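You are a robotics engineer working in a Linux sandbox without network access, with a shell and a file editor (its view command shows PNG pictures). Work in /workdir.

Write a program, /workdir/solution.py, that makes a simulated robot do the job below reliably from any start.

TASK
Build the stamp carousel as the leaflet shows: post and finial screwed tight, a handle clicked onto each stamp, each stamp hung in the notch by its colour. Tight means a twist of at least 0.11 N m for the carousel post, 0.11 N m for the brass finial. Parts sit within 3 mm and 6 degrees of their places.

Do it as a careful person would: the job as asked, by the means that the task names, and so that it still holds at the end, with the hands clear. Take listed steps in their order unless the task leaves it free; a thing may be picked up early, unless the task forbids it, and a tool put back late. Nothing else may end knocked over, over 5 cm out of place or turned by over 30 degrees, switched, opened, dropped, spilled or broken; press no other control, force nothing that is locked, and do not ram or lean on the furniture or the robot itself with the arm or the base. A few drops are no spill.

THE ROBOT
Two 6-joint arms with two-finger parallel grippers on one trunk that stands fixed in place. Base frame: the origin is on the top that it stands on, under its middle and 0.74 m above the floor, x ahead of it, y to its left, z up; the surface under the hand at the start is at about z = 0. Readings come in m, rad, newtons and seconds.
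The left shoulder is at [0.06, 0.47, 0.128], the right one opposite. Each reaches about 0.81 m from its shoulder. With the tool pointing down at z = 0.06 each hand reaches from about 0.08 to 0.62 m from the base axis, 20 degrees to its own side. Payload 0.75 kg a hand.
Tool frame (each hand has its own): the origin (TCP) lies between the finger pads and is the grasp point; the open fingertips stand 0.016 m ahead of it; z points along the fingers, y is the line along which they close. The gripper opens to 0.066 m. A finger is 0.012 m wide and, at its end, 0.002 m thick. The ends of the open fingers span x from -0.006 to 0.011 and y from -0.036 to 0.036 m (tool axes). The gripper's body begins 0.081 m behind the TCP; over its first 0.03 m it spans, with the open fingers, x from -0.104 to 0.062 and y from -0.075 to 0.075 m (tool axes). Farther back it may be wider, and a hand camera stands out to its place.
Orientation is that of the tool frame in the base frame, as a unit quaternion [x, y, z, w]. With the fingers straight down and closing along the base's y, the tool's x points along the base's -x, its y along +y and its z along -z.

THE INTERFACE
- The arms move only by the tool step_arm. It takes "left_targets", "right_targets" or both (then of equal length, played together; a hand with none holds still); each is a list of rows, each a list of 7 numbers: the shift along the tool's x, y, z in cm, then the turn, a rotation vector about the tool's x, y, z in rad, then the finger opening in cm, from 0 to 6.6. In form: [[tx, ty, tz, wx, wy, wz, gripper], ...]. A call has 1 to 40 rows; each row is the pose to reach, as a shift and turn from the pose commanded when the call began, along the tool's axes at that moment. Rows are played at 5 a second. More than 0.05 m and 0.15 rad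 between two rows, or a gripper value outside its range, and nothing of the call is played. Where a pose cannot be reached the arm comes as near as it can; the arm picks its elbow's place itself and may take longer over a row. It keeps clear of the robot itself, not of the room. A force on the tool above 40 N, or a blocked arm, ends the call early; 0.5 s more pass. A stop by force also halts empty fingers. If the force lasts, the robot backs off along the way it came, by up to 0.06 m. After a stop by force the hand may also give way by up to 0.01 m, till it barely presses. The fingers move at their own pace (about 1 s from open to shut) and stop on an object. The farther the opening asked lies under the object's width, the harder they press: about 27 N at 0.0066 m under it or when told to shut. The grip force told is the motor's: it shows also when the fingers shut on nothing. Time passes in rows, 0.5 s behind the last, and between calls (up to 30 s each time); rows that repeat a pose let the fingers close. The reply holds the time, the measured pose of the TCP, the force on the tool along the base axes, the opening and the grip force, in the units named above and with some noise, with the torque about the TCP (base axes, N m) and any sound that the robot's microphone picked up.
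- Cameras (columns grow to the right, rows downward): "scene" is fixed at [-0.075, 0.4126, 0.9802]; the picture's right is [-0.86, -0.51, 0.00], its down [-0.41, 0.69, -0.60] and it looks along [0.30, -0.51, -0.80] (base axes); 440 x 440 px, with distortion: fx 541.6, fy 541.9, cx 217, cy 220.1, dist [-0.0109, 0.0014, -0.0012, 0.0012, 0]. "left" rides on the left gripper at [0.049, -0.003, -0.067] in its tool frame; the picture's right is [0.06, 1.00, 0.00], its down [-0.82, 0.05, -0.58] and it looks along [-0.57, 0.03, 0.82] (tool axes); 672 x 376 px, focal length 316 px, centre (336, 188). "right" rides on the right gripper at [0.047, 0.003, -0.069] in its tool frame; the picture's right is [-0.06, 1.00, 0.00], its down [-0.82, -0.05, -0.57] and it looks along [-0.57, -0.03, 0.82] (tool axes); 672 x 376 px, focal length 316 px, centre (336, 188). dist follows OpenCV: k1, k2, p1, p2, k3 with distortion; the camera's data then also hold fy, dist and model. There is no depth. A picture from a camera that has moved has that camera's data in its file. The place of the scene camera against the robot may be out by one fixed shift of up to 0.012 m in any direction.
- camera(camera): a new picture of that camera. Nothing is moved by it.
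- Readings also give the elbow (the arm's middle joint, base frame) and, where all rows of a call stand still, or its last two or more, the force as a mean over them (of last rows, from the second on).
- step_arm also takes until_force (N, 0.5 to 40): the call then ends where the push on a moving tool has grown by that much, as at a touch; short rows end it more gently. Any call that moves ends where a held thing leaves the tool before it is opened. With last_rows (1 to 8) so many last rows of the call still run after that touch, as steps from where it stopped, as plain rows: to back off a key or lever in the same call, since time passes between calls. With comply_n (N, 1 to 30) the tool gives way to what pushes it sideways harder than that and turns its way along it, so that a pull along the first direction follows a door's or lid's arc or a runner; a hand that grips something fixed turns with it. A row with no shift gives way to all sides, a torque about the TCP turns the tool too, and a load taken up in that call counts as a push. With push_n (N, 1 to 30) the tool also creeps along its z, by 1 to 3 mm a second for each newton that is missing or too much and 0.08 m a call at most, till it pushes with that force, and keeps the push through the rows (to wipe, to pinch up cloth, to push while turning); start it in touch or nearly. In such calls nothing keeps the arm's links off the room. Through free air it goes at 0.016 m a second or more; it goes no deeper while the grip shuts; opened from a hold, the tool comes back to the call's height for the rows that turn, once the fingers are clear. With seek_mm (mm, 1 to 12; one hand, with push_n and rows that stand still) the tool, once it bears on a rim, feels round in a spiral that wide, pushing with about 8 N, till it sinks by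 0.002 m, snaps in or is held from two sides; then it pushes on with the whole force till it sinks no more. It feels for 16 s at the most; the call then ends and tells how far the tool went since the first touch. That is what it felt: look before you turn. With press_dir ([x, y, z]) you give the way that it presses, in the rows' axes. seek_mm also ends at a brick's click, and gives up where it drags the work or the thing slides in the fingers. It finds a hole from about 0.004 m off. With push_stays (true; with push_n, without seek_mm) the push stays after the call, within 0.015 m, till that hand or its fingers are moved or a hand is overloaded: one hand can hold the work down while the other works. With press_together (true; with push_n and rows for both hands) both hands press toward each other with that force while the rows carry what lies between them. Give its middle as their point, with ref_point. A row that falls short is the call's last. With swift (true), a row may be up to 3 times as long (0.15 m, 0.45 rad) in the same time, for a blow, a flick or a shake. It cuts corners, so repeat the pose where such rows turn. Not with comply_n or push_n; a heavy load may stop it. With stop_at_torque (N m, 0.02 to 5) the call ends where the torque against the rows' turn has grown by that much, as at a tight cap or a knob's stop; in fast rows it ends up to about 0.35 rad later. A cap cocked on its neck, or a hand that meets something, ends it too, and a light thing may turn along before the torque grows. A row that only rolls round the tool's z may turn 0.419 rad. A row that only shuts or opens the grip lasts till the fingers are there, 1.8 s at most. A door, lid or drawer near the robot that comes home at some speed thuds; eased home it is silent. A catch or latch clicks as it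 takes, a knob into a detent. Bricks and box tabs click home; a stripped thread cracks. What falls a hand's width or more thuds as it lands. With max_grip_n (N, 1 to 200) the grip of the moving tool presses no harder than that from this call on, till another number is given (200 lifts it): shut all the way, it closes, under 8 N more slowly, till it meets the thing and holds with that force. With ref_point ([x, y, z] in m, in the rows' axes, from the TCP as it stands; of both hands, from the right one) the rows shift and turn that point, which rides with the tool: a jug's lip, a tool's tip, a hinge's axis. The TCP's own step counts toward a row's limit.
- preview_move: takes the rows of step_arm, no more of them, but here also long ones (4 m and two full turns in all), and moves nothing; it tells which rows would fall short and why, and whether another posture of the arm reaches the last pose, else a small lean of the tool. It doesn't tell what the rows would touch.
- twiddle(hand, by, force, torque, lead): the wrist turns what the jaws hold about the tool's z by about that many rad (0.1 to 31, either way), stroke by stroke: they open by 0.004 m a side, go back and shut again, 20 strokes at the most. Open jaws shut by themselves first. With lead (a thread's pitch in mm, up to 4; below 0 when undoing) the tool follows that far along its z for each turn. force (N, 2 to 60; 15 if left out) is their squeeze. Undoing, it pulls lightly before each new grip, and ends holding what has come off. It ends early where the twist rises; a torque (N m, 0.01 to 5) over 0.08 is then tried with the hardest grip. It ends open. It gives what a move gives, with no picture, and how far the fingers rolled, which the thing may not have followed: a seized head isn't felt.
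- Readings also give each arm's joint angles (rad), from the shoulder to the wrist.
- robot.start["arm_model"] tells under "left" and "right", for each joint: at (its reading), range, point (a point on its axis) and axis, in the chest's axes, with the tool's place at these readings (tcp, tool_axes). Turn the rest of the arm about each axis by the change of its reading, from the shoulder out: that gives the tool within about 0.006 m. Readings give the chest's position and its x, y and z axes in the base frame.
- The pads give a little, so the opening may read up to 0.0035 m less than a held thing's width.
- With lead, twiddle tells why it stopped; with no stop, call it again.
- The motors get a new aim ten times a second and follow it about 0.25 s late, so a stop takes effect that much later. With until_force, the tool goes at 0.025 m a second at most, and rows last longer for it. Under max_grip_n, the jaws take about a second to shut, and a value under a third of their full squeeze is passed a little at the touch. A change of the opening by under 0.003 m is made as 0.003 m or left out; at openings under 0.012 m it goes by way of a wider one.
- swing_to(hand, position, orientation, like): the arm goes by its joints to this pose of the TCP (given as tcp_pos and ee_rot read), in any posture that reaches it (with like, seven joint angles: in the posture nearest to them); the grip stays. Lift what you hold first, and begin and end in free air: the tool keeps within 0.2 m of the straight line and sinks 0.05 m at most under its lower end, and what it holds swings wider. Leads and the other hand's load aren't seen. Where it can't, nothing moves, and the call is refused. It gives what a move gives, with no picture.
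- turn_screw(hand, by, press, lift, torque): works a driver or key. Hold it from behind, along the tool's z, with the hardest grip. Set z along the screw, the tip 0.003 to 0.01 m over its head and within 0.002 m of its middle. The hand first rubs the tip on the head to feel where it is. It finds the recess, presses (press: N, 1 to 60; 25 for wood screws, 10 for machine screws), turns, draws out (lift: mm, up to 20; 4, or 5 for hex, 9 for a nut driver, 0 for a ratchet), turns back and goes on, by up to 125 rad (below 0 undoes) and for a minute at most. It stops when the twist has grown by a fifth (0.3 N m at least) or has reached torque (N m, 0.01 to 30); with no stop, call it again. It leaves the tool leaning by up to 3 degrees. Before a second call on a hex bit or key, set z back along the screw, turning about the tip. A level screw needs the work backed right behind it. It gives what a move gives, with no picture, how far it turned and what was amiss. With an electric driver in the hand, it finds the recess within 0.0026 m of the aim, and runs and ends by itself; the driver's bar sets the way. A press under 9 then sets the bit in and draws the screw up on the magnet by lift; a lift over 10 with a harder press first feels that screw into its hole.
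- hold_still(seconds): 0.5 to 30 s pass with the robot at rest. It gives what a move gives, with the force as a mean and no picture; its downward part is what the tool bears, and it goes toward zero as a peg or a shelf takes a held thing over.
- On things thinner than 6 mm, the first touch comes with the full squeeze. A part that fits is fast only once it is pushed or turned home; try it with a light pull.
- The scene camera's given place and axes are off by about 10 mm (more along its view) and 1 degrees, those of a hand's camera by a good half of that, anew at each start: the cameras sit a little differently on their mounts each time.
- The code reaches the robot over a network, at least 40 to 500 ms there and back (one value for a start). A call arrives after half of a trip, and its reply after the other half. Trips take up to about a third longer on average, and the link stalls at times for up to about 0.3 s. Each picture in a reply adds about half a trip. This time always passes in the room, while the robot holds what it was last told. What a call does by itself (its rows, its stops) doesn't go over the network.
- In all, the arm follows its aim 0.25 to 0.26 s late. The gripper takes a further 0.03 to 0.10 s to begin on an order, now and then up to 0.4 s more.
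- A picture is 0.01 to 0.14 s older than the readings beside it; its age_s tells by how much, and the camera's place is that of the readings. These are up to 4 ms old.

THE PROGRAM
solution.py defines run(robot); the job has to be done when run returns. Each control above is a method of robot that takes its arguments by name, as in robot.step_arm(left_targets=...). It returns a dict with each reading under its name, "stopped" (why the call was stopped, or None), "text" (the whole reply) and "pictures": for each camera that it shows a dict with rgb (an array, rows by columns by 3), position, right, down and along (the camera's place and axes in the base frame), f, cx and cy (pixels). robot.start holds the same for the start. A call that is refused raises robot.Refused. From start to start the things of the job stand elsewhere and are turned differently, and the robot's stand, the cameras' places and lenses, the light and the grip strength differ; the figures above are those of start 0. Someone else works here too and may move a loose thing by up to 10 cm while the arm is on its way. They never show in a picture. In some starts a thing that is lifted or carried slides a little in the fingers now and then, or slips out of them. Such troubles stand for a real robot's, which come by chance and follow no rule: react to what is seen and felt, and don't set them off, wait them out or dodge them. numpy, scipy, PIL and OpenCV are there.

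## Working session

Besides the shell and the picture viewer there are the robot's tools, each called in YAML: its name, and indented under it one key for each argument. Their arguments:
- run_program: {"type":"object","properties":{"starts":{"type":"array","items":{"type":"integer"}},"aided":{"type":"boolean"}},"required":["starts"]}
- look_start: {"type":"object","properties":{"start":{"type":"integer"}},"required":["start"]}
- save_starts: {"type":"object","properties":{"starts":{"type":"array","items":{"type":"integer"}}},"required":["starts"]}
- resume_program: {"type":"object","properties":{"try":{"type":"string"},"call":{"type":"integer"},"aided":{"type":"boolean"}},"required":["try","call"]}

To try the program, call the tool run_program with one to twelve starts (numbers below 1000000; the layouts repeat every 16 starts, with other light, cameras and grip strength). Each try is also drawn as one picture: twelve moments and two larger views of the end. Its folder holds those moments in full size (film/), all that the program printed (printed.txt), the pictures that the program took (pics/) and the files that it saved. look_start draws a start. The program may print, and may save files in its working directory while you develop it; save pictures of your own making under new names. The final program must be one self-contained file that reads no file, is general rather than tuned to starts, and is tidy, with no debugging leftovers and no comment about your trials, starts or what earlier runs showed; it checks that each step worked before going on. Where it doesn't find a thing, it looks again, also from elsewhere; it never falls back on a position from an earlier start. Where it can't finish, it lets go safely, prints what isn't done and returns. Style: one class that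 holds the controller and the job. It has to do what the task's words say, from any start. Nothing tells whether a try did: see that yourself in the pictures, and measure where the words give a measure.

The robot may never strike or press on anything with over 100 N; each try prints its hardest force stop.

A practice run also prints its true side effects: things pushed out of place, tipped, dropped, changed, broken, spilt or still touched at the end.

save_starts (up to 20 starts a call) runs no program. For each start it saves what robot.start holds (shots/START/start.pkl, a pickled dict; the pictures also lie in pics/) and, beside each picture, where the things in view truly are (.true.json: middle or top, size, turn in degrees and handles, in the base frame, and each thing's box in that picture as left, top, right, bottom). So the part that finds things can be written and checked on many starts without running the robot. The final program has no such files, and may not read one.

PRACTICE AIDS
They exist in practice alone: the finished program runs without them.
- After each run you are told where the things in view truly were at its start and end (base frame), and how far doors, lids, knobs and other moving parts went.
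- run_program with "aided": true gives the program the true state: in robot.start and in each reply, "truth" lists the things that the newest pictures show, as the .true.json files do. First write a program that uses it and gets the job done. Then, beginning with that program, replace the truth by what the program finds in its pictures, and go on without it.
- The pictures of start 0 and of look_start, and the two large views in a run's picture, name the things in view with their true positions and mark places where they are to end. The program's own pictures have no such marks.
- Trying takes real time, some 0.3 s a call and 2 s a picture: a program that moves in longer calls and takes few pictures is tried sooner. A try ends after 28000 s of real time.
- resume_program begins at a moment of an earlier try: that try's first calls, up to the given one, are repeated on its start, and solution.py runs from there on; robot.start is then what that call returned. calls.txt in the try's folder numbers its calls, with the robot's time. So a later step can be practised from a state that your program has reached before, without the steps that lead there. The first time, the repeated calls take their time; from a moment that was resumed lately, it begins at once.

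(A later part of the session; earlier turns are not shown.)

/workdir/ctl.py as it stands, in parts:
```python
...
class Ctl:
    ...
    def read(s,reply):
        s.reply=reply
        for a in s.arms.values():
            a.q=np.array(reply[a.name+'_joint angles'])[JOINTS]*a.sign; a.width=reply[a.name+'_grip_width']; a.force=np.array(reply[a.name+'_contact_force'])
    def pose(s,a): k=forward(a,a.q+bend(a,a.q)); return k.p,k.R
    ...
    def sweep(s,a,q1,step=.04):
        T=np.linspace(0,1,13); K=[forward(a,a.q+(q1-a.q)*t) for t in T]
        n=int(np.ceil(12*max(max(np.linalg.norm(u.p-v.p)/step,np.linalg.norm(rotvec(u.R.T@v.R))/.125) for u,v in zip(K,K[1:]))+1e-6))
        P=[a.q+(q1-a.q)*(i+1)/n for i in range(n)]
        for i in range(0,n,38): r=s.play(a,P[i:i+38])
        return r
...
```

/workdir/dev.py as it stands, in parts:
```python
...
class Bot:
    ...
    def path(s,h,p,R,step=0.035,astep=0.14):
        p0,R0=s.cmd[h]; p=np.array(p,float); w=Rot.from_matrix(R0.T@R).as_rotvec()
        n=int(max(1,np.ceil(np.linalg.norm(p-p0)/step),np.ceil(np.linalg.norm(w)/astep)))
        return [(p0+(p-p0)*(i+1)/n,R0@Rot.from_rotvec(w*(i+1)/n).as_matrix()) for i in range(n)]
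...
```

View /workdir/v/m.png

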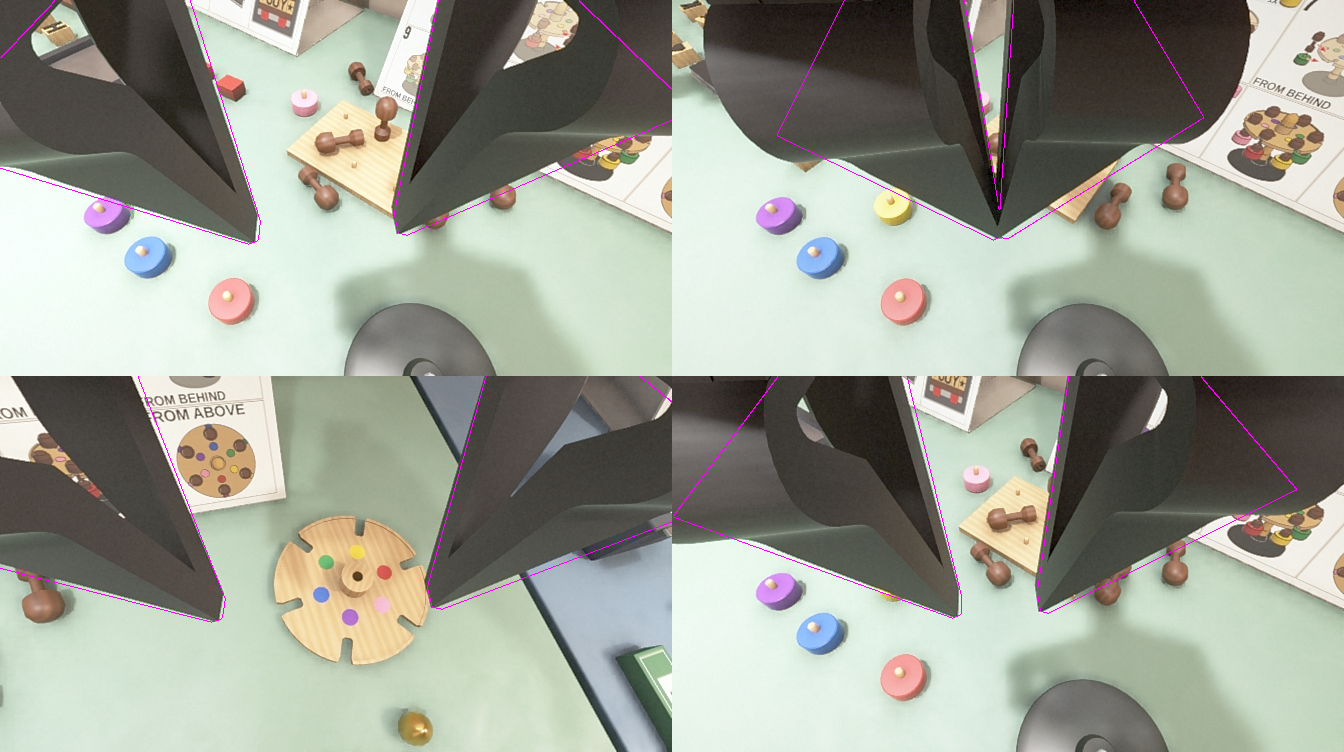

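```bash
cd /workdir; mkdir -p src; cat > src/a_head.py <<'EOF'
"""Builds the stamp carousel: post, wheel and finial onto the foot, then a handle onto each stamp and the stamp into its notch.

All parts are turned bodies, so one outline fit finds them in the pictures of the hand cameras. The same fits calibrate the
arms and the cameras' mounts as the job goes on. Lengths are in metres and angles in radians unless a table says otherwise.
"""
from types import SimpleNamespace as Record

import cv2
import numpy as np
from scipy.spatial.transform import Rotation

cv2.setNumThreads(1)
UP = np.array([0., 0., 1.])


def mm(values, columns=None):
    values = np.array(values, float) / 1000
    return values.reshape(-1, columns) if columns else values


def norm(v):
    return np.linalg.norm(v, axis=-1)


def unit(v):
    v = np.asarray(v, float)
    return v / (norm(v)[..., None] + 1e-12)


def cross(a, b):
    return a[..., [1, 2, 0]] * b[..., [2, 0, 1]] - a[..., [2, 0, 1]] * b[..., [1, 2, 0]]


def wrap(angle):
    return (angle + np.pi) % (2 * np.pi) - np.pi


def level(angle):
    """The level unit vector with this heading."""
    return np.array([np.cos(angle), np.sin(angle), 0.])


def heading(v):
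    return np.arctan2(v[1], v[0])


def across(axis):
    """Two unit vectors at right angles to the axis and to each other; the first is level."""
    first = unit(cross(UP, axis)) if abs(axis[2]) < .95 else unit(cross(np.array([0., 1., 0.]), axis))
    return np.array([first, cross(axis, first)])


def rotation(vector):
    return cv2.Rodrigues(np.asarray(vector, float))[0]


def rotvec(matrix):
    return Rotation.from_matrix(matrix).as_rotvec()


def rot_y(angle):
    c, s = np.cos(angle), np.sin(angle)
    return np.array([[c, 0, s], [0, 1, 0], [-s, 0, c]])


def rot_z(angle):
    c, s = np.cos(angle), np.sin(angle)
    return np.array([[c, -s, 0], [s, c, 0], [0, 0, 1]])


def facing(yaw, lean=0.):
    """The tool pointing down, with its camera looking toward yaw and its fingers leaning that way."""
    return rot_z(yaw) @ rot_y(np.pi - lean)

EOF
cat > src/b_arm.py <<'EOF'

# ---------------------------------------------------------------------------------------------------------------- the arms

JOINTS = [0, 1, 3, 4, 5, 6]
UPPER_ARM, FOREARM, HAND = np.array([.06, 0, .30]), .30, .20
REACH = norm(UPPER_ARM) + FOREARM
SAG = np.radians([0, -.226, -.145, -1.28, -.615, 0])    # how far each joint trails its aim, per N m of the arm's weight
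GIVE = np.radians([.16, .14, .16, .65, .38, .55])       # the same per N m of a load on the tool
OPEN = .066
# Where the cameras look from at first: x, y, z of the tool, then heading and lean in degrees. The last pose is a resting place.
SURVEY = {
    'left': [(.35, .25, .22, -20, -10), (.36, .07, .20, 30, -10), (.33, .08, .21, -15, 15), (.37, .14, .22, -70, -10),
             (.27, .09, .22, -120, -10), (.20, .24, .22, -100, -10), (.29, .28, .22, -150, -10)],
    'right': [(.36, -.25, .22, -80, -10), (.22, -.40, .22, -20, -10), (.31, -.36, .21, 10, 15), (.24, -.13, .22, -20, -10),
              (.33, -.14, .21, 10, 15), (.33, -.14, .22, 60, -10), (.27, -.10, .22, 120, -10), (.25, -.12, .22, -160, -10),
              (.29, -.37, .22, 150, -10)]}
REST = {'left': (.30, .40, .24, -20, 0), 'right': (.30, -.42, .24, 10, 0)}


def forward(arm, q):
    """The tool's pose at these joint angles, with a point and the axis of each joint."""
    base = rot_z(q[0])
    elbow = arm.shoulder + base @ rot_y(q[1]) @ UPPER_ARM
    fore = base @ rot_y(q[1] + q[2])
    wrist = elbow + fore[:, 2] * FOREARM
    rolled = fore @ rot_z(q[3])
    tool = rolled @ rot_y(q[4]) @ rot_z(q[5])
    return Record(p=wrist + tool[:, 2] * HAND, R=tool, points=np.array([arm.shoulder, arm.shoulder, elbow, wrist, wrist, wrist]),
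                  axes=np.array([UP, base[:, 1], base[:, 1], fore[:, 2], rolled[:, 1], tool[:, 2]]))


def inverse(arm, p, R):
    """The joint angles for a tool pose, elbow up and wrist bent downward; None where there are none."""
    w = p - R[:, 2] * HAND - arm.shoulder
    radial, upper = np.hypot(w[0], w[1]), REACH - FOREARM
    span = np.hypot(radial, w[2])
    if not .1 < span < REACH - .004:
        return None
    slope, swing = np.arctan2(radial, w[2]), heading(w)
    shoulder = slope - np.arccos((span ** 2 + upper ** 2 - FOREARM ** 2) / (2 * span * upper)) - np.arctan2(UPPER_ARM[0], UPPER_ARM[2])
    fore = slope + np.arccos((span ** 2 + FOREARM ** 2 - upper ** 2) / (2 * span * FOREARM))
    M = (rot_z(swing) @ rot_y(fore)).T @ R
    q = np.array([swing, shoulder, fore - shoulder, heading(M[:, 2]), np.arccos(np.clip(M[2, 2], -1, 1)), np.arctan2(M[2, 1], -M[2, 0])])
    return q if ((q > arm.limits[:, 0]) & (q < arm.limits[:, 1])).all() else None


def weight(chain):
    """The torque of the arm's own weight on each joint."""
    P = chain.points
    masses = np.array([.8, .7, .6])
    centres = np.array([(P[1] + P[2]) / 2, (P[2] + P[3]) / 2, P[3] + chain.R[:, 2] * .09])
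    torque = np.zeros(6)
    for joint, link in ((1, 0), (2, 1), (3, 2), (4, 2)):
        moment = masses[link:] @ (centres[link:] - P[joint])
        torque[joint] = 9.81 * (moment[0] * chain.axes[joint, 1] - moment[1] * chain.axes[joint, 0])
    return torque


def slack(arm, q):
    """How far each joint trails its aim: the part due to weight, and the part due to friction (either way)."""
    load = weight(forward(arm, q))
    return load * SAG, np.radians([.13, .143 + .126 * abs(load[1]), .38, .115, .17, .1])


def bend(arm, load):
    """True joint angles minus their readings under this load, as calibrated."""
    return arm.cal[:6] + load * arm.cal[[12, 12, 13, 14, 14, 14]]


def true_chain(arm, q):
    return forward(arm, q + bend(arm, weight(forward(arm, q))))


def solve(arm, p, R):
    """The joint readings at which the tool truly has this pose, or None."""
    q = inverse(arm, p, R)
    return None if q is None else q - bend(arm, weight(forward(arm, q)))


def station(arm, pose):
    return solve(arm, np.array(pose[:3]), facing(*np.radians(pose[3:])))


def tool_pose(reply, hand):
    return np.array(reply[hand + '_tcp_pos']), Rotation.from_quat(reply[hand + '_ee_rot']).as_matrix()


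def camera_pose(picture):
    axes = np.array([picture['right'], picture['down'], picture['along']]).T
    return np.array(picture['position']), Rotation.from_matrix(axes).as_matrix()

EOF
cat > t9.py <<'EOF'
exec(open('/workdir/src/a_head.py').read()+open('/workdir/src/b_arm.py').read())
import ctl,dev
def run(robot):
    c=ctl.Ctl(dev.Rec(robot))
    for a in c.arms.values(): a.limits=a.range; a.opening=.066
    c.sweep(c.right,station(c.right,REST['right']))
    for h in('left','right'):
        a=c.arms[h]
        for P in SURVEY[h]:
            c.sweep(a,station(a,P)); c.robot.camera(camera=h)
        c.sweep(a,station(a,REST[h]))
    print(c.reply['clock'])
EOF
cat > solution.py <<'EOF'
import sys; sys.path.insert(0,'/workdir')
from t9 import run
EOF
python3 - <<'EOF'
exec(open('/workdir/t9.py').read())
import pickle
class R: start=pickle.load(open('shots/0/start.pkl','rb'))
c=ctl.Ctl(R)
for h,a in c.arms.items():
    a.limits=a.range; print(a.range.T)
    for P in SURVEY[h]+[REST[h]]: print(h,station(a,P).round(2), abs(weight(forward(a,a.q))-ctl.weight(forward(a,a.q))).max())
EOF
```

```text
[[-3.05433 -1.81514  0.03491 -3.05433 -1.8326  -3.05433]
 [ 3.05433  1.22173  3.10669  3.05433  2.19911  3.05433]]
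left [-0.62  0.13  1.45 -0.05  1.73 -0.28] 4.440892098500626e-16
left [-0.86  0.55  0.87 -0.17  1.75 -1.41] 4.440892098500626e-16
left [-1.04  0.26  1.3   0.19  1.39 -0.8 ] 4.440892098500626e-16
left [-0.85  0.47  0.94  0.07  1.89  0.39] 4.440892098500626e-16
left [-1.13  0.33  1.16  0.15  1.75  0.98] 4.440892098500626e-16
left [-1.1  -0.21  1.84  0.1   1.65  0.64] 4.440892098500626e-16
left [-0.8  -0.24  1.86  0.17  1.47  1.8 ] 4.440892098500626e-16
left [-0.28 -0.36  1.9  -0.    1.6   0.07] 4.440892098500626e-16
[[-3.05433 -1.81514  0.03491 -3.05433 -1.8326  -3.05433]
 [ 3.05433  1.22173  3.10669  3.05433  2.19911  3.05433]]
right [ 0.55 -0.01  1.62  0.16  1.47  1.93] 4.440892098500626e-16
right [ 0.29 -0.53  2.1   0.11  1.71  0.65] 4.440892098500626e-16
right [ 0.47 -0.45  2.09 -0.08  1.25  0.31] 4.440892098500626e-16
right [1.   0.1  1.48 0.17 1.6  1.35] 4.440892098500626e-16
right [ 0.97  0.1   1.53 -0.19  1.33  0.83] 4.440892098500626e-16
right [ 0.9   0.36  1.11 -0.03  1.84 -0.15] 4.440892098500626e-16
right [ 1.12  0.29  1.21 -0.15  1.73 -0.99] 4.440892098500626e-16
right [ 1.14  0.04  1.56 -0.12  1.42 -2.34] 4.440892098500626e-16
right [ 0.53 -0.42  2.02 -0.15  1.45 -2.08] 4.440892098500626e-16
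right [ 0.21 -0.38  1.91 -0.    1.61  0.03] 4.440892098500626e-16
```

run_program:
  starts: [0,1,2,3,4,5,6,7,8,9,10,11]
  aided: true

```text
start 0: the program ran to its end; ended at 54 s after 35 calls; force stops 0; side effects: none; picture: runs/024_start0/film.png
truly, at the start (base frame, m): carousel foot middle [0.264, -0.175, 0.019], turned 45.0 degrees; carousel wheel middle [0.423, -0.415, 0.012], turned 5.0 degrees; red stamp block middle [0.218, -0.015, 0.015], turned 58.0 degrees; yellow stamp block middle [0.277, 0.067, 0.015], turned -104.0 degrees; green stamp block middle [0.165, -0.31, 0.015], turned 108.0 degrees; blue stamp block middle [0.198, 0.078, 0.015], turned -26.0 degrees; purple stamp block middle [0.199, 0.152, 0.015], turned -133.0 degrees; pink stamp block middle [0.455, 0.105, 0.015], turned -94.0 degrees; carousel post middle [0.259, -0.339, 0.053], turned 105.0 degrees; brass finial middle [0.289, -0.423, 0.014], turned -102.0 degrees; stamp handle middle [0.418, 0.02, 0.022], turned 13.0 degrees; stamp handle middle [0.356, 0.0, 0.012], turned 159.0 degrees; stamp handle middle [0.415, -0.115, 0.012], turned -99.0 degrees; stamp handle middle [0.544, 0.075, 0.011], turned 159.0 degrees; stamp handle middle [0.465, -0.011, 0.038], turned 90.0 degrees; stamp handle middle [0.48, -0.158, 0.011], turned -60.0 degrees
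truly, at the end (base frame, m): carousel foot middle [0.264, -0.175, 0.019], turned 45.0 degrees; carousel wheel middle [0.423, -0.415, 0.012], turned 5.0 degrees; red stamp block middle [0.218, -0.015, 0.015], turned 58.0 degrees; yellow stamp block middle [0.277, 0.067, 0.015], turned -104.0 degrees; green stamp block middle [0.165, -0.31, 0.015], turned 108.0 degrees; blue stamp block middle [0.198, 0.078, 0.015], turned -26.0 degrees; purple stamp block middle [0.199, 0.152, 0.015], turned -133.0 degrees; pink stamp block middle [0.455, 0.105, 0.015], turned -94.0 degrees; carousel post middle [0.259, -0.339, 0.053], turned 105.0 degrees; brass finial middle [0.289, -0.423, 0.014], turned -102.0 degrees; stamp handle middle [0.418, 0.02, 0.022], turned 13.0 degrees; stamp handle middle [0.356, 0.0, 0.012], turned 159.0 degrees; stamp handle middle [0.415, -0.115, 0.012], turned -99.0 degrees; stamp handle middle [0.544, 0.075, 0.011], turned 159.0 degrees; stamp handle middle [0.465, -0.011, 0.038], turned 90.0 degrees; stamp handle middle [0.48, -0.158, 0.011], turned -60.0 degrees
53.5

start 1: the program ran to its end; ended at 53 s after 35 calls; force stops 0; side effects: none; picture: runs/024_start1/film.png
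truly, at the start (base frame, m): carousel foot middle [0.341, -0.211, 0.019], turned -11.0 degrees; carousel wheel middle [0.391, -0.445, 0.012], turned -170.0 degrees; red stamp block middle [0.184, -0.231, 0.015], turned -75.0 degrees; yellow stamp block middle [0.228, 0.069, 0.015], turned 19.0 degrees; green stamp block middle [0.315, 0.077, 0.015], turned 34.0 degrees; blue stamp block middle [0.602, 0.069, 0.015], turned 142.0 degrees; purple stamp block middle [0.203, -0.052, 0.015], turned 68.0 degrees; pink stamp block middle [0.265, -0.103, 0.015], turned 86.0 degrees; carousel post middle [0.254, -0.358, 0.053], turned 59.0 degrees; brass finial middle [0.201, -0.319, 0.014], turned -26.0 degrees; stamp handle middle [0.351, 0.085, 0.012], turned -28.0 degrees; stamp handle middle [0.366, -0.025, 0.012], turned -18.0 degrees; stamp handle middle [0.421, -0.105, 0.011], turned -82.0 degrees; stamp handle middle [0.48, 0.06, 0.038], turned 90.0 degrees; stamp handle middle [0.48, 0.005, 0.038], turned 90.0 degrees; stamp handle middle [0.516, -0.076, 0.011], turned -28.0 degrees
truly, at the end (base frame, m): carousel foot middle [0.341, -0.211, 0.019], turned -11.0 degrees; carousel wheel middle [0.391, -0.445, 0.012], turned -170.0 degrees; red stamp block middle [0.184, -0.231, 0.015], turned -75.0 degrees; yellow stamp block middle [0.228, 0.069, 0.015], turned 19.0 degrees; green stamp block middle [0.315, 0.077, 0.015], turned 34.0 degrees; blue stamp block middle [0.602, 0.069, 0.015], turned 142.0 degrees; purple stamp block middle [0.203, -0.052, 0.015], turned 68.0 degrees; pink stamp block middle [0.265, -0.103, 0.015], turned 86.0 degrees; carousel post middle [0.254, -0.358, 0.053], turned 59.0 degrees; brass finial middle [0.201, -0.319, 0.014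], turned -26.0 degrees; stamp handle middle [0.351, 0.085, 0.012], turned -28.0 degrees; stamp handle middle [0.366, -0.025, 0.012], turned -18.0 degrees; stamp handle middle [0.421, -0.105, 0.011], turned -82.0 degrees; stamp handle middle [0.48, 0.06, 0.038], turned 90.0 degrees; stamp handle middle [0.48, 0.005, 0.038], turned 90.0 degrees; stamp handle middle [0.516, -0.076, 0.011], turned -28.0 degrees
52.6

start 2: the program ran to its end; ended at 51 s after 35 calls; force stops 0; side effects: none; picture: runs/024_start2/film.png
truly, at the start (base frame, m): carousel foot middle [0.424, -0.227, 0.019], turned -18.0 degrees; carousel wheel middle [0.386, -0.415, 0.012], turned 172.0 degrees; red stamp block middle [0.536, 0.141, 0.015], turned 84.0 degrees; yellow stamp block middle [0.254, -0.129, 0.015], turned -54.0 degrees; green stamp block middle [0.192, -0.112, 0.015], turned -99.0 degrees; blue stamp block middle [0.203, -0.023, 0.015], turned -138.0 degrees; purple stamp block middle [0.185, 0.083, 0.015], turned -139.0 degrees; pink stamp block middle [0.351, 0.196, 0.015], turned 58.0 degrees; carousel post middle [0.149, -0.212, 0.053], turned 75.0 degrees; stamp handle middle [0.346, 0.126, 0.019], turned 39.0 degrees; stamp handle middle [0.305, 0.053, 0.012], turned 173.0 degrees; stamp handle middle [0.335, -0.055, 0.011], turned -95.0 degrees; stamp handle middle [0.418, 0.105, 0.038], turned 97.0 degrees; stamp handle middle [0.424, 0.05, 0.038], turned 97.0 degrees; stamp handle middle [0.448, -0.091, 0.011], turned -63.0 degrees; peg board middle [0.394, 0.047, 0.009], turned -83.0 degrees
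truly, at the end (base frame, m): carousel foot middle [0.424, -0.227, 0.019], turned -18.0 degrees; carousel wheel middle [0.386, -0.415, 0.012], turned 172.0 degrees; red stamp block middle [0.536, 0.141, 0.015], turned 84.0 degrees; yellow stamp block middle [0.254, -0.129, 0.015], turned -54.0 degrees; green stamp block middle [0.192, -0.112, 0.015], turned -99.0 degrees; blue stamp block middle [0.203, -0.023, 0.015], turned -138.0 degrees; purple stamp block middle [0.185, 0.083, 0.015], turned -139.0 degrees; pink stamp block middle [0.351, 0.196, 0.015], turned 58.0 degrees; carousel post middle [0.149, -0.212, 0.053], turned 75.0 degrees; brass finial middle [0.265, -0.336, 0.014], turned 75.0 degrees; stamp handle middle [0.346, 0.126, 0.019], turned 39.0 degrees; stamp handle middle [0.305, 0.053, 0.012], turned 173.0 degrees; stamp handle middle [0.335, -0.055, 0.011], turned -95.0 degrees; stamp handle middle [0.418, 0.105, 0.038], turned 97.0 degrees; stamp handle middle [0.424, 0.05, 0.038], turned 97.0 degrees; stamp handle middle [0.448, -0.091, 0.011], turned -63.0 degrees
50.9

start 3: the program ran to its end; ended at 60 s after 35 calls; force stops 0; side effects: none; picture: runs/024_start3/film.png
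truly, at the start (base frame, m): carousel foot middle [0.357, -0.179, 0.019], turned -93.0 degrees; carousel wheel middle [0.355, -0.38, 0.012], turned -45.0 degrees; red stamp block middle [0.282, 0.123, 0.015], turned 125.0 degrees; yellow stamp block middle [0.341, 0.059, 0.015], turned 76.0 degrees; blue stamp block middle [0.172, -0.173, 0.015], turned -10.0 degrees; pink stamp block middle [0.479, -0.154, 0.015], turned 9.0 degrees; carousel post middle [0.181, -0.26, 0.053], turned 66.0 degrees; brass finial middle [0.083, -0.303, 0.014], turned 61.0 degrees; stamp handle middle [0.423, 0.116, 0.016], turned 1.0 degrees; stamp handle middle [0.428, 0.045, 0.021], turned 84.0 degrees; stamp handle middle [0.412, -0.035, 0.022], turned -42.0 degrees; stamp handle middle [0.485, 0.201, 0.011], turned 120.0 degrees; stamp handle middle [0.506, 0.005, 0.016], turned -55.0 degrees; stamp handle middle [0.518, -0.027, 0.016], turned 19.0 degrees; peg board middle [0.448, 0.023, 0.009], turned -87.0 degrees; letter u block middle [0.265, 0.255, 0.012], turned -88.0 degrees
truly, at the end (base frame, m): carousel foot middle [0.357, -0.179, 0.019], turned -93.0 degrees; carousel wheel middle [0.355, -0.38, 0.012], turned -45.0 degrees; red stamp block middle [0.282, 0.123, 0.015], turned 125.0 degrees; yellow stamp block middle [0.341, 0.059, 0.015], turned 76.0 degrees; green stamp block middle [0.214, 0.065, 0.015], turned 141.0 degrees; blue stamp block middle [0.172, -0.173, 0.015], turned -10.0 degrees; purple stamp block middle [0.231, -0.077, 0.015], turned -168.0 degrees; pink stamp block middle [0.479, -0.154, 0.015], turned 9.0 degrees; carousel post middle [0.181, -0.26, 0.053], turned 66.0 degrees; brass finial middle [0.083, -0.303, 0.014], turned 61.0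 degrees; stamp handle middle [0.423, 0.116, 0.016], turned 1.0 degrees; stamp handle middle [0.428, 0.045, 0.021], turned 84.0 degrees; stamp handle middle [0.412, -0.035, 0.022], turned -42.0 degrees; stamp handle middle [0.506, 0.005, 0.016], turned -55.0 degrees; stamp handle middle [0.518, -0.027, 0.016], turned 19.0 degrees; iron chase middle [0.332, 0.455, 0.009], turned -90.0 degrees
59.8

start 4: the program ran to its end; ended at 69 s after 35 calls; force stops 0; side effects: none; picture: runs/024_start4/film.png
truly, at the start (base frame, m): carousel foot middle [0.24, -0.161, 0.019], turned -129.0 degrees; carousel wheel middle [0.374, -0.399, 0.012], turned 97.0 degrees; red stamp block middle [0.178, 0.119, 0.015], turned -166.0 degrees; yellow stamp block middle [0.558, 0.162, 0.015], turned 166.0 degrees; green stamp block middle [0.279, 0.038, 0.015], turned -120.0 degrees; blue stamp block middle [0.436, -0.231, 0.015], turned 88.0 degrees; purple stamp block middle [0.195, -0.029, 0.015], turned 157.0 degrees; pink stamp block middle [0.27, 0.173, 0.015], turned -80.0 degrees; carousel post middle [0.245, -0.302, 0.053], turned 85.0 degrees; brass finial middle [0.184, -0.363, 0.014], turned 149.0 degrees; stamp handle middle [0.342, 0.13, 0.011], turned 109.0 degrees; stamp handle middle [0.391, 0.061, 0.038], turned 82.0 degrees; stamp handle middle [0.315, -0.028, 0.011], turned 60.0 degrees; stamp handle middle [0.447, 0.104, 0.021], turned 127.0 degrees; stamp handle middle [0.46, 0.044, 0.022], turned 19.0 degrees; stamp handle middle [0.474, -0.108, 0.011], turned -42.0 degrees
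truly, at the end (base frame, m): carousel foot middle [0.24, -0.161, 0.019], turned -129.0 degrees; carousel wheel middle [0.374, -0.399, 0.012], turned 97.0 degrees; red stamp block middle [0.178, 0.119, 0.015], turned -166.0 degrees; yellow stamp block middle [0.558, 0.162, 0.015], turned 166.0 degrees; green stamp block middle [0.279, 0.038, 0.015], turned -120.0 degrees; blue stamp block middle [0.436, -0.231, 0.015], turned 88.0 degrees; purple stamp block middle [0.195, -0.029, 0.015], turned 157.0 degrees; pink stamp block middle [0.27, 0.173, 0.015], turned -80.0 degrees; carousel post middle [0.245, -0.302, 0.053], turned 85.0 degrees; brass finial middle [0.184, -0.363, 0.014], turned 149.0 degrees; stamp handle middle [0.342, 0.13, 0.011], turned 109.0 degrees; stamp handle middle [0.391, 0.061, 0.038], turned 82.0 degrees; stamp handle middle [0.315, -0.028, 0.011], turned 60.0 degrees; stamp handle middle [0.447, 0.104, 0.021], turned 127.0 degrees; stamp handle middle [0.46, 0.044, 0.022], turned 19.0 degrees; stamp handle middle [0.474, -0.108, 0.011], turned -42.0 degrees
69.0

start 5: the program ran to its end; ended at 55 s after 35 calls; force stops 0; side effects: none; picture: runs/024_start5/film.png
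truly, at the start (base frame, m): carousel foot middle [0.372, -0.138, 0.019], turned 5.0 degrees; carousel wheel middle [0.364, -0.301, 0.012], turned -84.0 degrees; red stamp block middle [0.564, 0.164, 0.015], turned -110.0 degrees; yellow stamp block middle [0.134, 0.093, 0.015], turned -128.0 degrees; green stamp block middle [0.289, 0.141, 0.015], turned 129.0 degrees; blue stamp block middle [0.288, 0.027, 0.015], turned 13.0 degrees; purple stamp block middle [0.487, -0.153, 0.015], turned 56.0 degrees; pink stamp block middle [0.212, -0.113, 0.015], turned -23.0 degrees; carousel post middle [0.176, -0.261, 0.053], turned 83.0 degrees; stamp handle middle [0.383, 0.202, 0.011], turned -169.0 degrees; stamp handle middle [0.388, 0.061, 0.019], turned 125.0 degrees; stamp handle middle [0.365, -0.027, 0.012], turned -120.0 degrees; stamp handle middle [0.494, 0.106, 0.022], turned 56.0 degrees; stamp handle middle [0.48, 0.055, 0.038], turned 90.0 degrees; stamp handle middle [0.48, 0.0, 0.038], turned 90.0 degrees; peg board middle [0.45, 0.055, 0.009], turned -90.0 degrees
truly, at the end (base frame, m): carousel foot middle [0.372, -0.138, 0.019], turned 5.0 degrees; carousel wheel middle [0.364, -0.301, 0.012], turned -84.0 degrees; red stamp block middle [0.564, 0.164, 0.015], turned -110.0 degrees; yellow stamp block middle [0.134, 0.093, 0.015], turned -128.0 degrees; green stamp block middle [0.289, 0.141, 0.015], turned 129.0 degrees; blue stamp block middle [0.288, 0.027, 0.015], turned 13.0 degrees; purple stamp block middle [0.487, -0.153, 0.015], turned 56.0 degrees; pink stamp block middle [0.212, -0.113, 0.015], turned -23.0 degrees; carousel post middle [0.176, -0.261, 0.053], turned 83.0 degrees; stamp handle middle [0.383, 0.202, 0.011], turned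 -169.0 degrees; stamp handle middle [0.388, 0.061, 0.019], turned 125.0 degrees; stamp handle middle [0.365, -0.027, 0.012], turned -120.0 degrees; stamp handle middle [0.494, 0.106, 0.022], turned 56.0 degrees; stamp handle middle [0.48, 0.055, 0.038], turned 90.0 degrees; stamp handle middle [0.48, 0.0, 0.038], turned 90.0 degrees; iron chase middle [0.332, 0.455, 0.009], turned -90.0 degrees
55.3

start 6: the program ran to its end; ended at 67 s after 35 calls; force stops 0; side effects: none; picture: runs/024_start6/film.png
truly, at the start (base frame, m): carousel foot middle [0.344, -0.138, 0.019], turned -106.0 degrees; carousel wheel middle [0.336, -0.422, 0.012], turned 14.0 degrees; red stamp block middle [0.298, 0.117, 0.015], turned 171.0 degrees; yellow stamp block middle [0.274, -0.005, 0.015], turned -92.0 degrees; green stamp block middle [0.121, -0.008, 0.015], turned 99.0 degrees; blue stamp block middle [0.303, 0.185, 0.015], turned 7.0 degrees; purple stamp block middle [0.2, 0.043, 0.015], turned -124.0 degrees; pink stamp block middle [0.175, -0.104, 0.015], turned -178.0 degrees; carousel post middle [0.175, -0.192, 0.053], turned 118.0 degrees; brass finial middle [0.071, -0.184, 0.014], turned -110.0 degrees; stamp handle middle [0.385, 0.191, 0.012], turned -77.0 degrees; stamp handle middle [0.362, 0.076, 0.012], turned 135.0 degrees; stamp handle middle [0.367, -0.006, 0.011], turned -128.0 degrees; stamp handle middle [0.47, 0.097, 0.022], turned -63.0 degrees; stamp handle middle [0.443, 0.031, 0.022], turned 23.0 degrees; stamp handle middle [0.455, -0.093, 0.012], turned -117.0 degrees
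truly, at the end (base frame, m): carousel foot middle [0.344, -0.138, 0.019], turned -106.0 degrees; carousel wheel middle [0.336, -0.422, 0.012], turned 14.0 degrees; red stamp block middle [0.298, 0.117, 0.015], turned 171.0 degrees; yellow stamp block middle [0.274, -0.005, 0.015], turned -92.0 degrees; green stamp block middle [0.121, -0.008, 0.015], turned 99.0 degrees; blue stamp block middle [0.303, 0.185, 0.015], turned 7.0 degrees; purple stamp block middle [0.2, 0.043, 0.015], turned -124.0 degrees; pink stamp block middle [0.175, -0.104, 0.015], turned -178.0 degrees; carousel post middle [0.175, -0.192, 0.053], turned 118.0 degrees; brass finial middle [0.071, -0.184, 0.014], turned -110.0 degrees; stamp handle middle [0.385, 0.191, 0.012], turned -77.0 degrees; stamp handle middle [0.362, 0.076, 0.012], turned 135.0 degrees; stamp handle middle [0.367, -0.006, 0.011], turned -128.0 degrees; stamp handle middle [0.47, 0.097, 0.022], turned -63.0 degrees; stamp handle middle [0.443, 0.031, 0.022], turned 23.0 degrees; stamp handle middle [0.455, -0.093, 0.012], turned -117.0 degrees
67.1

start 7: the program ran to its end; ended at 57 s after 35 calls; force stops 0; side effects: none; picture: runs/024_start7/film.png
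truly, at the start (base frame, m): carousel foot middle [0.335, -0.145, 0.019], turned -90.0 degrees; carousel wheel middle [0.36, -0.337, 0.012], turned -91.0 degrees; red stamp block middle [0.325, 0.2, 0.015], turned -172.0 degrees; yellow stamp block middle [0.218, 0.009, 0.015], turned 20.0 degrees; green stamp block middle [0.35, -0.03, 0.015], turned 73.0 degrees; blue stamp block middle [0.433, -0.072, 0.015], turned 81.0 degrees; purple stamp block middle [0.181, 0.078, 0.015], turned -51.0 degrees; pink stamp block middle [0.465, -0.222, 0.015], turned 14.0 degrees; carousel post middle [0.189, -0.209, 0.053], turned 73.0 degrees; brass finial middle [0.075, -0.181, 0.014], turned 83.0 degrees; stamp handle middle [0.36, 0.114, 0.011], turned -7.0 degrees; stamp handle middle [0.42, 0.055, 0.038], turned 90.0 degrees; stamp handle middle [0.455, -0.044, 0.011], turned -78.0 degrees; stamp handle middle [0.48, 0.183, 0.011], turned -119.0 degrees; stamp handle middle [0.48, 0.055, 0.038], turned 90.0 degrees; stamp handle middle [0.508, -0.065, 0.011], turned -54.0 degrees
truly, at the end (base frame, m): carousel foot middle [0.335, -0.145, 0.019], turned -90.0 degrees; carousel wheel middle [0.36, -0.337, 0.012], turned -91.0 degrees; red stamp block middle [0.325, 0.2, 0.015], turned -172.0 degrees; yellow stamp block middle [0.218, 0.009, 0.015], turned 20.0 degrees; green stamp block middle [0.35, -0.03, 0.015], turned 73.0 degrees; blue stamp block middle [0.433, -0.072, 0.015], turned 81.0 degrees; purple stamp block middle [0.181, 0.078, 0.015], turned -51.0 degrees; pink stamp block middle [0.465, -0.222, 0.015], turned 14.0 degrees; carousel post middle [0.189, -0.209, 0.053], turned 73.0 degrees; brass finial middle [0.075, -0.181, 0.014], turned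 83.0 degrees; stamp handle middle [0.36, 0.114, 0.011], turned -7.0 degrees; stamp handle middle [0.42, 0.055, 0.038], turned 90.0 degrees; stamp handle middle [0.455, -0.044, 0.011], turned -78.0 degrees; stamp handle middle [0.48, 0.183, 0.011], turned -119.0 degrees; stamp handle middle [0.48, 0.055, 0.038], turned 90.0 degrees; stamp handle middle [0.508, -0.065, 0.011], turned -54.0 degrees
57.0

start 8: the program ran to its end; ended at 57 s after 35 calls; force stops 0; side effects: none; picture: runs/024_start8/film.png
truly, at the start (base frame, m): carousel foot middle [0.31, -0.251, 0.019], turned 0.0 degrees; carousel wheel middle [0.402, -0.497, 0.012], turned 53.0 degrees; red stamp block middle [0.306, -0.149, 0.015], turned -70.0 degrees; yellow stamp block middle [0.234, 0.046, 0.015], turned 115.0 degrees; green stamp block middle [0.074, -0.143, 0.015], turned -138.0 degrees; blue stamp block middle [0.288, -0.064, 0.015], turned -32.0 degrees; purple stamp block middle [0.21, -0.343, 0.015], turned -170.0 degrees; pink stamp block middle [0.169, -0.161, 0.015], turned 11.0 degrees; carousel post middle [0.24, -0.405, 0.053], turned 101.0 degrees; brass finial middle [0.204, -0.49, 0.014], turned 118.0 degrees; stamp handle middle [0.388, 0.023, 0.016], turned -135.0 degrees; stamp handle middle [0.404, -0.022, 0.038], turned 77.0 degrees; stamp handle middle [0.379, -0.089, 0.021], turned -73.0 degrees; stamp handle middle [0.51, -0.003, 0.019], turned -10.0 degrees; stamp handle middle [0.462, -0.036, 0.038], turned 77.0 degrees; stamp handle middle [0.458, -0.189, 0.012], turned 154.0 degrees
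truly, at the end (base frame, m): carousel foot middle [0.31, -0.251, 0.019], turned 0.0 degrees; carousel wheel middle [0.402, -0.497, 0.012], turned 53.0 degrees; red stamp block middle [0.306, -0.149, 0.015], turned -70.0 degrees; yellow stamp block middle [0.234, 0.046, 0.015], turned 115.0 degrees; green stamp block middle [0.074, -0.143, 0.015], turned -138.0 degrees; blue stamp block middle [0.288, -0.064, 0.015], turned -32.0 degrees; purple stamp block middle [0.21, -0.343, 0.015], turned -170.0 degrees; pink stamp block middle [0.169, -0.161, 0.015], turned 11.0 degrees; carousel post middle [0.24, -0.405, 0.053], turned 101.0 degrees; brass finial middle [0.204, -0.49, 0.014], turned 118.0 degrees; stamp handle middle [0.388, 0.023, 0.016], turned -135.0 degrees; stamp handle middle [0.404, -0.022, 0.038], turned 77.0 degrees; stamp handle middle [0.379, -0.089, 0.021], turned -73.0 degrees; stamp handle middle [0.51, -0.003, 0.019], turned -10.0 degrees; stamp handle middle [0.462, -0.036, 0.038], turned 77.0 degrees; stamp handle middle [0.458, -0.189, 0.012], turned 154.0 degrees
56.6

start 9: the program ran to its end; ended at 60 s after 35 calls; force stops 0; side effects: none; picture: runs/024_start9/film.png
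truly, at the start (base frame, m): carousel foot middle [0.3, -0.111, 0.019], turned -95.0 degrees; carousel wheel middle [0.31, -0.332, 0.012], turned 94.0 degrees; red stamp block middle [0.182, 0.163, 0.015], turned 36.0 degrees; yellow stamp block middle [0.445, 0.225, 0.015], turned -133.0 degrees; green stamp block middle [0.061, -0.155, 0.015], turned -68.0 degrees; blue stamp block middle [0.439, 0.109, 0.015], turned -150.0 degrees; purple stamp block middle [0.404, -0.193, 0.015], turned 72.0 degrees; pink stamp block middle [0.148, 0.004, 0.015], turned 29.0 degrees; carousel post middle [0.127, -0.197, 0.053], turned 87.0 degrees; stamp handle middle [0.309, 0.125, 0.019], turned 99.0 degrees; stamp handle middle [0.299, 0.052, 0.038], turned 96.0 degrees; stamp handle middle [0.32, 0.006, 0.022], turned 18.0 degrees; stamp handle middle [0.511, 0.129, 0.012], turned 5.0 degrees; stamp handle middle [0.359, 0.058, 0.038], turned 96.0 degrees; stamp handle middle [0.414, -0.012, 0.012], turned 147.0 degrees; peg board middle [0.329, 0.055, 0.009], turned -84.0 degrees
truly, at the end (base frame, m): carousel foot middle [0.3, -0.111, 0.019], turned -95.0 degrees; carousel wheel middle [0.31, -0.332, 0.012], turned 94.0 degrees; red stamp block middle [0.182, 0.163, 0.015], turned 36.0 degrees; yellow stamp block middle [0.445, 0.225, 0.015], turned -133.0 degrees; green stamp block middle [0.061, -0.155, 0.015], turned -68.0 degrees; blue stamp block middle [0.439, 0.109, 0.015], turned -150.0 degrees; purple stamp block middle [0.404, -0.193, 0.015], turned 72.0 degrees; pink stamp block middle [0.148, 0.004, 0.015], turned 29.0 degrees; carousel post middle [0.127, -0.197, 0.053], turned 87.0 degrees; brass finial middle [0.174, -0.4, 0.014], turned 137.0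 degrees; stamp handle middle [0.309, 0.125, 0.019], turned 99.0 degrees; stamp handle middle [0.299, 0.052, 0.038], turned 96.0 degrees; stamp handle middle [0.32, 0.006, 0.022], turned 18.0 degrees; stamp handle middle [0.511, 0.129, 0.012], turned 5.0 degrees; stamp handle middle [0.359, 0.058, 0.038], turned 96.0 degrees; stamp handle middle [0.414, -0.012, 0.012], turned 147.0 degrees
59.8

start 10: the program ran to its end; ended at 60 s after 35 calls; force stops 0; side effects: none; picture: runs/024_start10/film.png
truly, at the start (base frame, m): carousel foot middle [0.395, -0.182, 0.019], turned -150.0 degrees; carousel wheel middle [0.329, -0.432, 0.012], turned -107.0 degrees; red stamp block middle [0.178, -0.235, 0.015], turned 16.0 degrees; yellow stamp block middle [0.254, -0.096, 0.015], turned -165.0 degrees; blue stamp block middle [0.188, -0.136, 0.015], turned -86.0 degrees; purple stamp block middle [0.394, 0.179, 0.015], turned -79.0 degrees; pink stamp block middle [0.576, 0.16, 0.015], turned -174.0 degrees; carousel post middle [0.27, -0.21, 0.053], turned 107.0 degrees; brass finial middle [0.097, -0.291, 0.014], turned -92.0 degrees; stamp handle middle [0.346, 0.075, 0.011], turned 76.0 degrees; stamp handle middle [0.417, 0.052, 0.038], turned 91.0 degrees; stamp handle middle [0.429, -0.043, 0.016], turned 0.0 degrees; stamp handle middle [0.487, 0.1, 0.021], turned 87.0 degrees; stamp handle middle [0.527, 0.026, 0.012], turned -165.0 degrees; stamp handle middle [0.509, -0.052, 0.011], turned -58.0 degrees; peg board middle [0.447, 0.053, 0.009], turned -89.0 degrees
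truly, at the end (base frame, m): carousel foot middle [0.395, -0.182, 0.019], turned -150.0 degrees; carousel wheel middle [0.329, -0.432, 0.012], turned -107.0 degrees; red stamp block middle [0.178, -0.235, 0.015], turned 16.0 degrees; yellow stamp block middle [0.254, -0.096, 0.015], turned -165.0 degrees; green stamp block middle [0.182, 0.094, 0.015], turned -139.0 degrees; blue stamp block middle [0.188, -0.136, 0.015], turned -86.0 degrees; purple stamp block middle [0.394, 0.179, 0.015], turned -79.0 degrees; pink stamp block middle [0.576, 0.16, 0.015], turned -174.0 degrees; carousel post middle [0.27, -0.21, 0.053], turned 107.0 degrees; brass finial middle [0.097, -0.291, 0.014], turned -92.0 degrees; stamp handle middle [0.346, 0.075, 0.011], turned 76.0 degrees; stamp handle middle [0.417, 0.052, 0.038], turned 91.0 degrees; stamp handle middle [0.429, -0.043, 0.016], turned 0.0 degrees; stamp handle middle [0.487, 0.1, 0.021], turned 87.0 degrees; stamp handle middle [0.527, 0.026, 0.012], turned -165.0 degrees; stamp handle middle [0.509, -0.052, 0.011], turned -58.0 degrees
60.0

start 11: the program ran to its end; ended at 60 s after 35 calls; force stops 0; side effects: none; picture: runs/024_start11/film.png
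truly, at the start (base frame, m): carousel foot middle [0.216, -0.148, 0.019], turned 169.0 degrees; carousel wheel middle [0.365, -0.352, 0.012], turned 85.0 degrees; red stamp block middle [0.226, -0.015, 0.015], turned -167.0 degrees; yellow stamp block middle [0.351, -0.067, 0.015], turned 61.0 degrees; green stamp block middle [0.387, -0.174, 0.015], turned 74.0 degrees; blue stamp block middle [0.359, 0.189, 0.015], turned 7.0 degrees; purple stamp block middle [0.135, 0.078, 0.015], turned -112.0 degrees; pink stamp block middle [0.208, 0.055, 0.015], turned -149.0 degrees; carousel post middle [0.392, -0.236, 0.053], turned 90.0 degrees; stamp handle middle [0.312, 0.076, 0.011], turned -174.0 degrees; stamp handle middle [0.307, -0.014, 0.012], turned 84.0 degrees; stamp handle middle [0.5, 0.138, 0.016], turned 84.0 degrees; stamp handle middle [0.465, 0.077, 0.022], turned 154.0 degrees; stamp handle middle [0.445, -0.07, 0.011], turned -28.0 degrees; peg board middle [0.45, 0.055, 0.009], turned -90.0 degrees; letter u block middle [0.265, 0.255, 0.012], turned -88.0 degrees
truly, at the end (base frame, m): carousel foot middle [0.216, -0.148, 0.019], turned 169.0 degrees; carousel wheel middle [0.365, -0.352, 0.012], turned 85.0 degrees; red stamp block middle [0.226, -0.015, 0.015], turned -167.0 degrees; yellow stamp block middle [0.351, -0.067, 0.015], turned 61.0 degrees; green stamp block middle [0.387, -0.174, 0.015], turned 74.0 degrees; blue stamp block middle [0.359, 0.189, 0.015], turned 7.0 degrees; purple stamp block middle [0.135, 0.078, 0.015], turned -112.0 degrees; pink stamp block middle [0.208, 0.055, 0.015], turned -149.0 degrees; brass finial middle [0.236, -0.317, 0.014], turned -179.0 degrees; stamp handle middle [0.412, 0.127, 0.021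], turned 54.0 degrees; stamp handle middle [0.312, 0.076, 0.011], turned -174.0 degrees; stamp handle middle [0.307, -0.014, 0.012], turned 84.0 degrees; stamp handle middle [0.5, 0.138, 0.016], turned 84.0 degrees; stamp handle middle [0.465, 0.077, 0.022], turned 154.0 degrees; stamp handle middle [0.445, -0.07, 0.011], turned -28.0 degrees; iron chase middle [0.332, 0.455, 0.009], turned -90.0 degrees
59.8
```

```bash
cd /workdir; cat > d1.py <<'EOF'
import pickle,numpy as np,cv2,dev,sys
ims=[]
for i in range(12):
    L=dev.load(f'runs/024_start{i}/log.pkl'); P=[list(r['pictures'].values())[0]['rgb'] for n,k,r in L if n=='camera']
    ims.append(cv2.resize(P[[2,11,12,11][i%4]][::-1,::-1],None,fx=.75,fy=.75,interpolation=cv2.INTER_AREA))
cv2.imwrite('v/m.png',np.vstack([np.hstack(ims[i:i+3]) for i in range(0,12,3)])[:,:,::-1])
EOF
python3 d1.py
```

```text
(no output)
```

View /workdir/v/m.png

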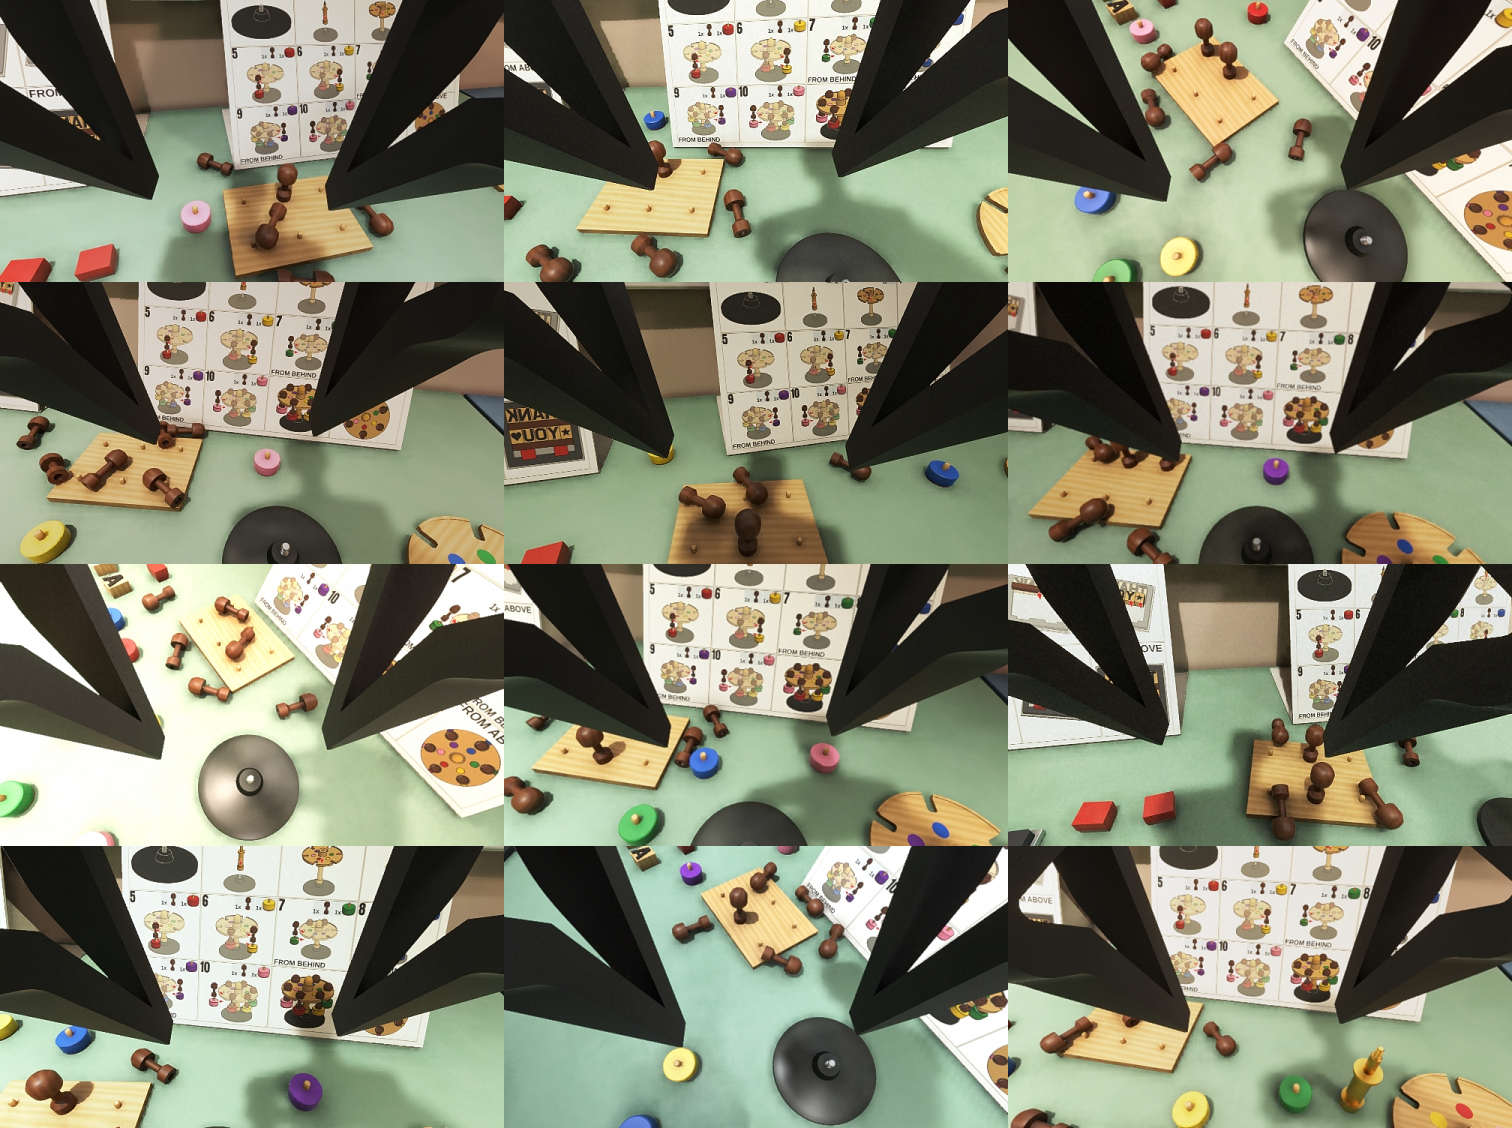

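```bash
cd /workdir; cat > d1.py <<'EOF'
import pickle,numpy as np,cv2,dev,sys
L=dev.load(f'runs/024_start6/log.pkl'); P=[list(r['pictures'].values())[0]['rgb'] for n,k,r in L if n=='camera']
ims=[cv2.resize(p[::-1,::-1],None,fx=.55,fy=.55,interpolation=cv2.INTER_AREA) for p in P]
cv2.imwrite('v/m.png',np.vstack([np.hstack(ims[i:i+4]) for i in range(0,16,4)])[:,:,::-1])
for i in range(12):
    L=dev.load(f'runs/024_start{i}/log.pkl'); P=[list(r['pictures'].values())[0]['rgb'] for n,k,r in L if n=='camera']
    print(i,[int(100*(p[:130].max(2)>=252).mean()) for p in P],[int(np.median(p[:130,:,1])) for p in P])
EOF
python3 d1.py
```

```text
0 [0, 10, 0, 6, 0, 2, 2, 0, 0, 1, 2, 0, 39, 0, 1, 0] [206, 212, 179, 229, 198, 235, 134, 225, 224, 206, 240, 190, 238, 216, 216, 218]
1 [0, 0, 0, 0, 6, 0, 0, 0, 0, 0, 0, 0, 0, 5, 0, 0] [183, 202, 184, 192, 198, 184, 112, 199, 200, 189, 212, 194, 186, 209, 202, 200]
2 [0, 0, 0, 0, 0, 0, 0, 10, 2, 7, 4, 18, 5, 7, 3, 21] [159, 157, 170, 165, 143, 147, 90, 198, 200, 196, 200, 207, 201, 198, 196, 226]
3 [1, 4, 0, 4, 5, 1, 0, 0, 0, 0, 0, 0, 0, 0, 0, 0] [215, 219, 187, 219, 210, 211, 138, 182, 176, 179, 191, 170, 168, 177, 195, 181]
4 [0, 2, 0, 0, 0, 0, 0, 0, 0, 0, 0, 0, 0, 0, 0, 0] [196, 195, 159, 193, 175, 192, 91, 185, 177, 153, 188, 158, 178, 186, 191, 171]
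5 [0, 2, 0, 0, 10, 0, 0, 0, 1, 0, 0, 0, 0, 3, 0, 18] [189, 227, 142, 222, 220, 186, 102, 192, 200, 170, 204, 160, 196, 206, 207, 234]
6 [16, 0, 1, 0, 56, 0, 6, 0, 62, 5, 9, 14, 42, 0, 21, 3] [233, 206, 204, 208, 237, 221, 170, 218, 254, 211, 240, 208, 228, 219, 241, 223]
7 [4, 53, 3, 18, 9, 1, 17, 0, 1, 0, 0, 0, 0, 0, 1, 15] [222, 252, 178, 238, 218, 214, 146, 193, 216, 149, 211, 175, 201, 206, 213, 213]
8 [3, 0, 0, 8, 5, 0, 1, 8, 8, 17, 0, 0, 0, 3, 0, 0] [196, 201, 176, 205, 197, 180, 156, 164, 179, 216, 151, 179, 155, 172, 168, 201]
9 [38, 32, 18, 10, 44, 54, 2, 1, 3, 0, 0, 0, 0, 0, 0, 1] [246, 227, 218, 233, 248, 252, 208, 205, 219, 187, 187, 207, 181, 213, 207, 216]
10 [1, 0, 0, 0, 0, 0, 0, 0, 2, 0, 0, 0, 4, 0, 0, 1] [218, 205, 171, 203, 185, 179, 115, 163, 178, 196, 174, 191, 178, 156, 178, 185]
11 [0, 3, 2, 0, 0, 0, 11, 0, 0, 2, 0, 0, 0, 0, 0, 2] [208, 217, 196, 200, 201, 203, 148, 178, 187, 199, 173, 192, 195, 191, 196, 200]
```

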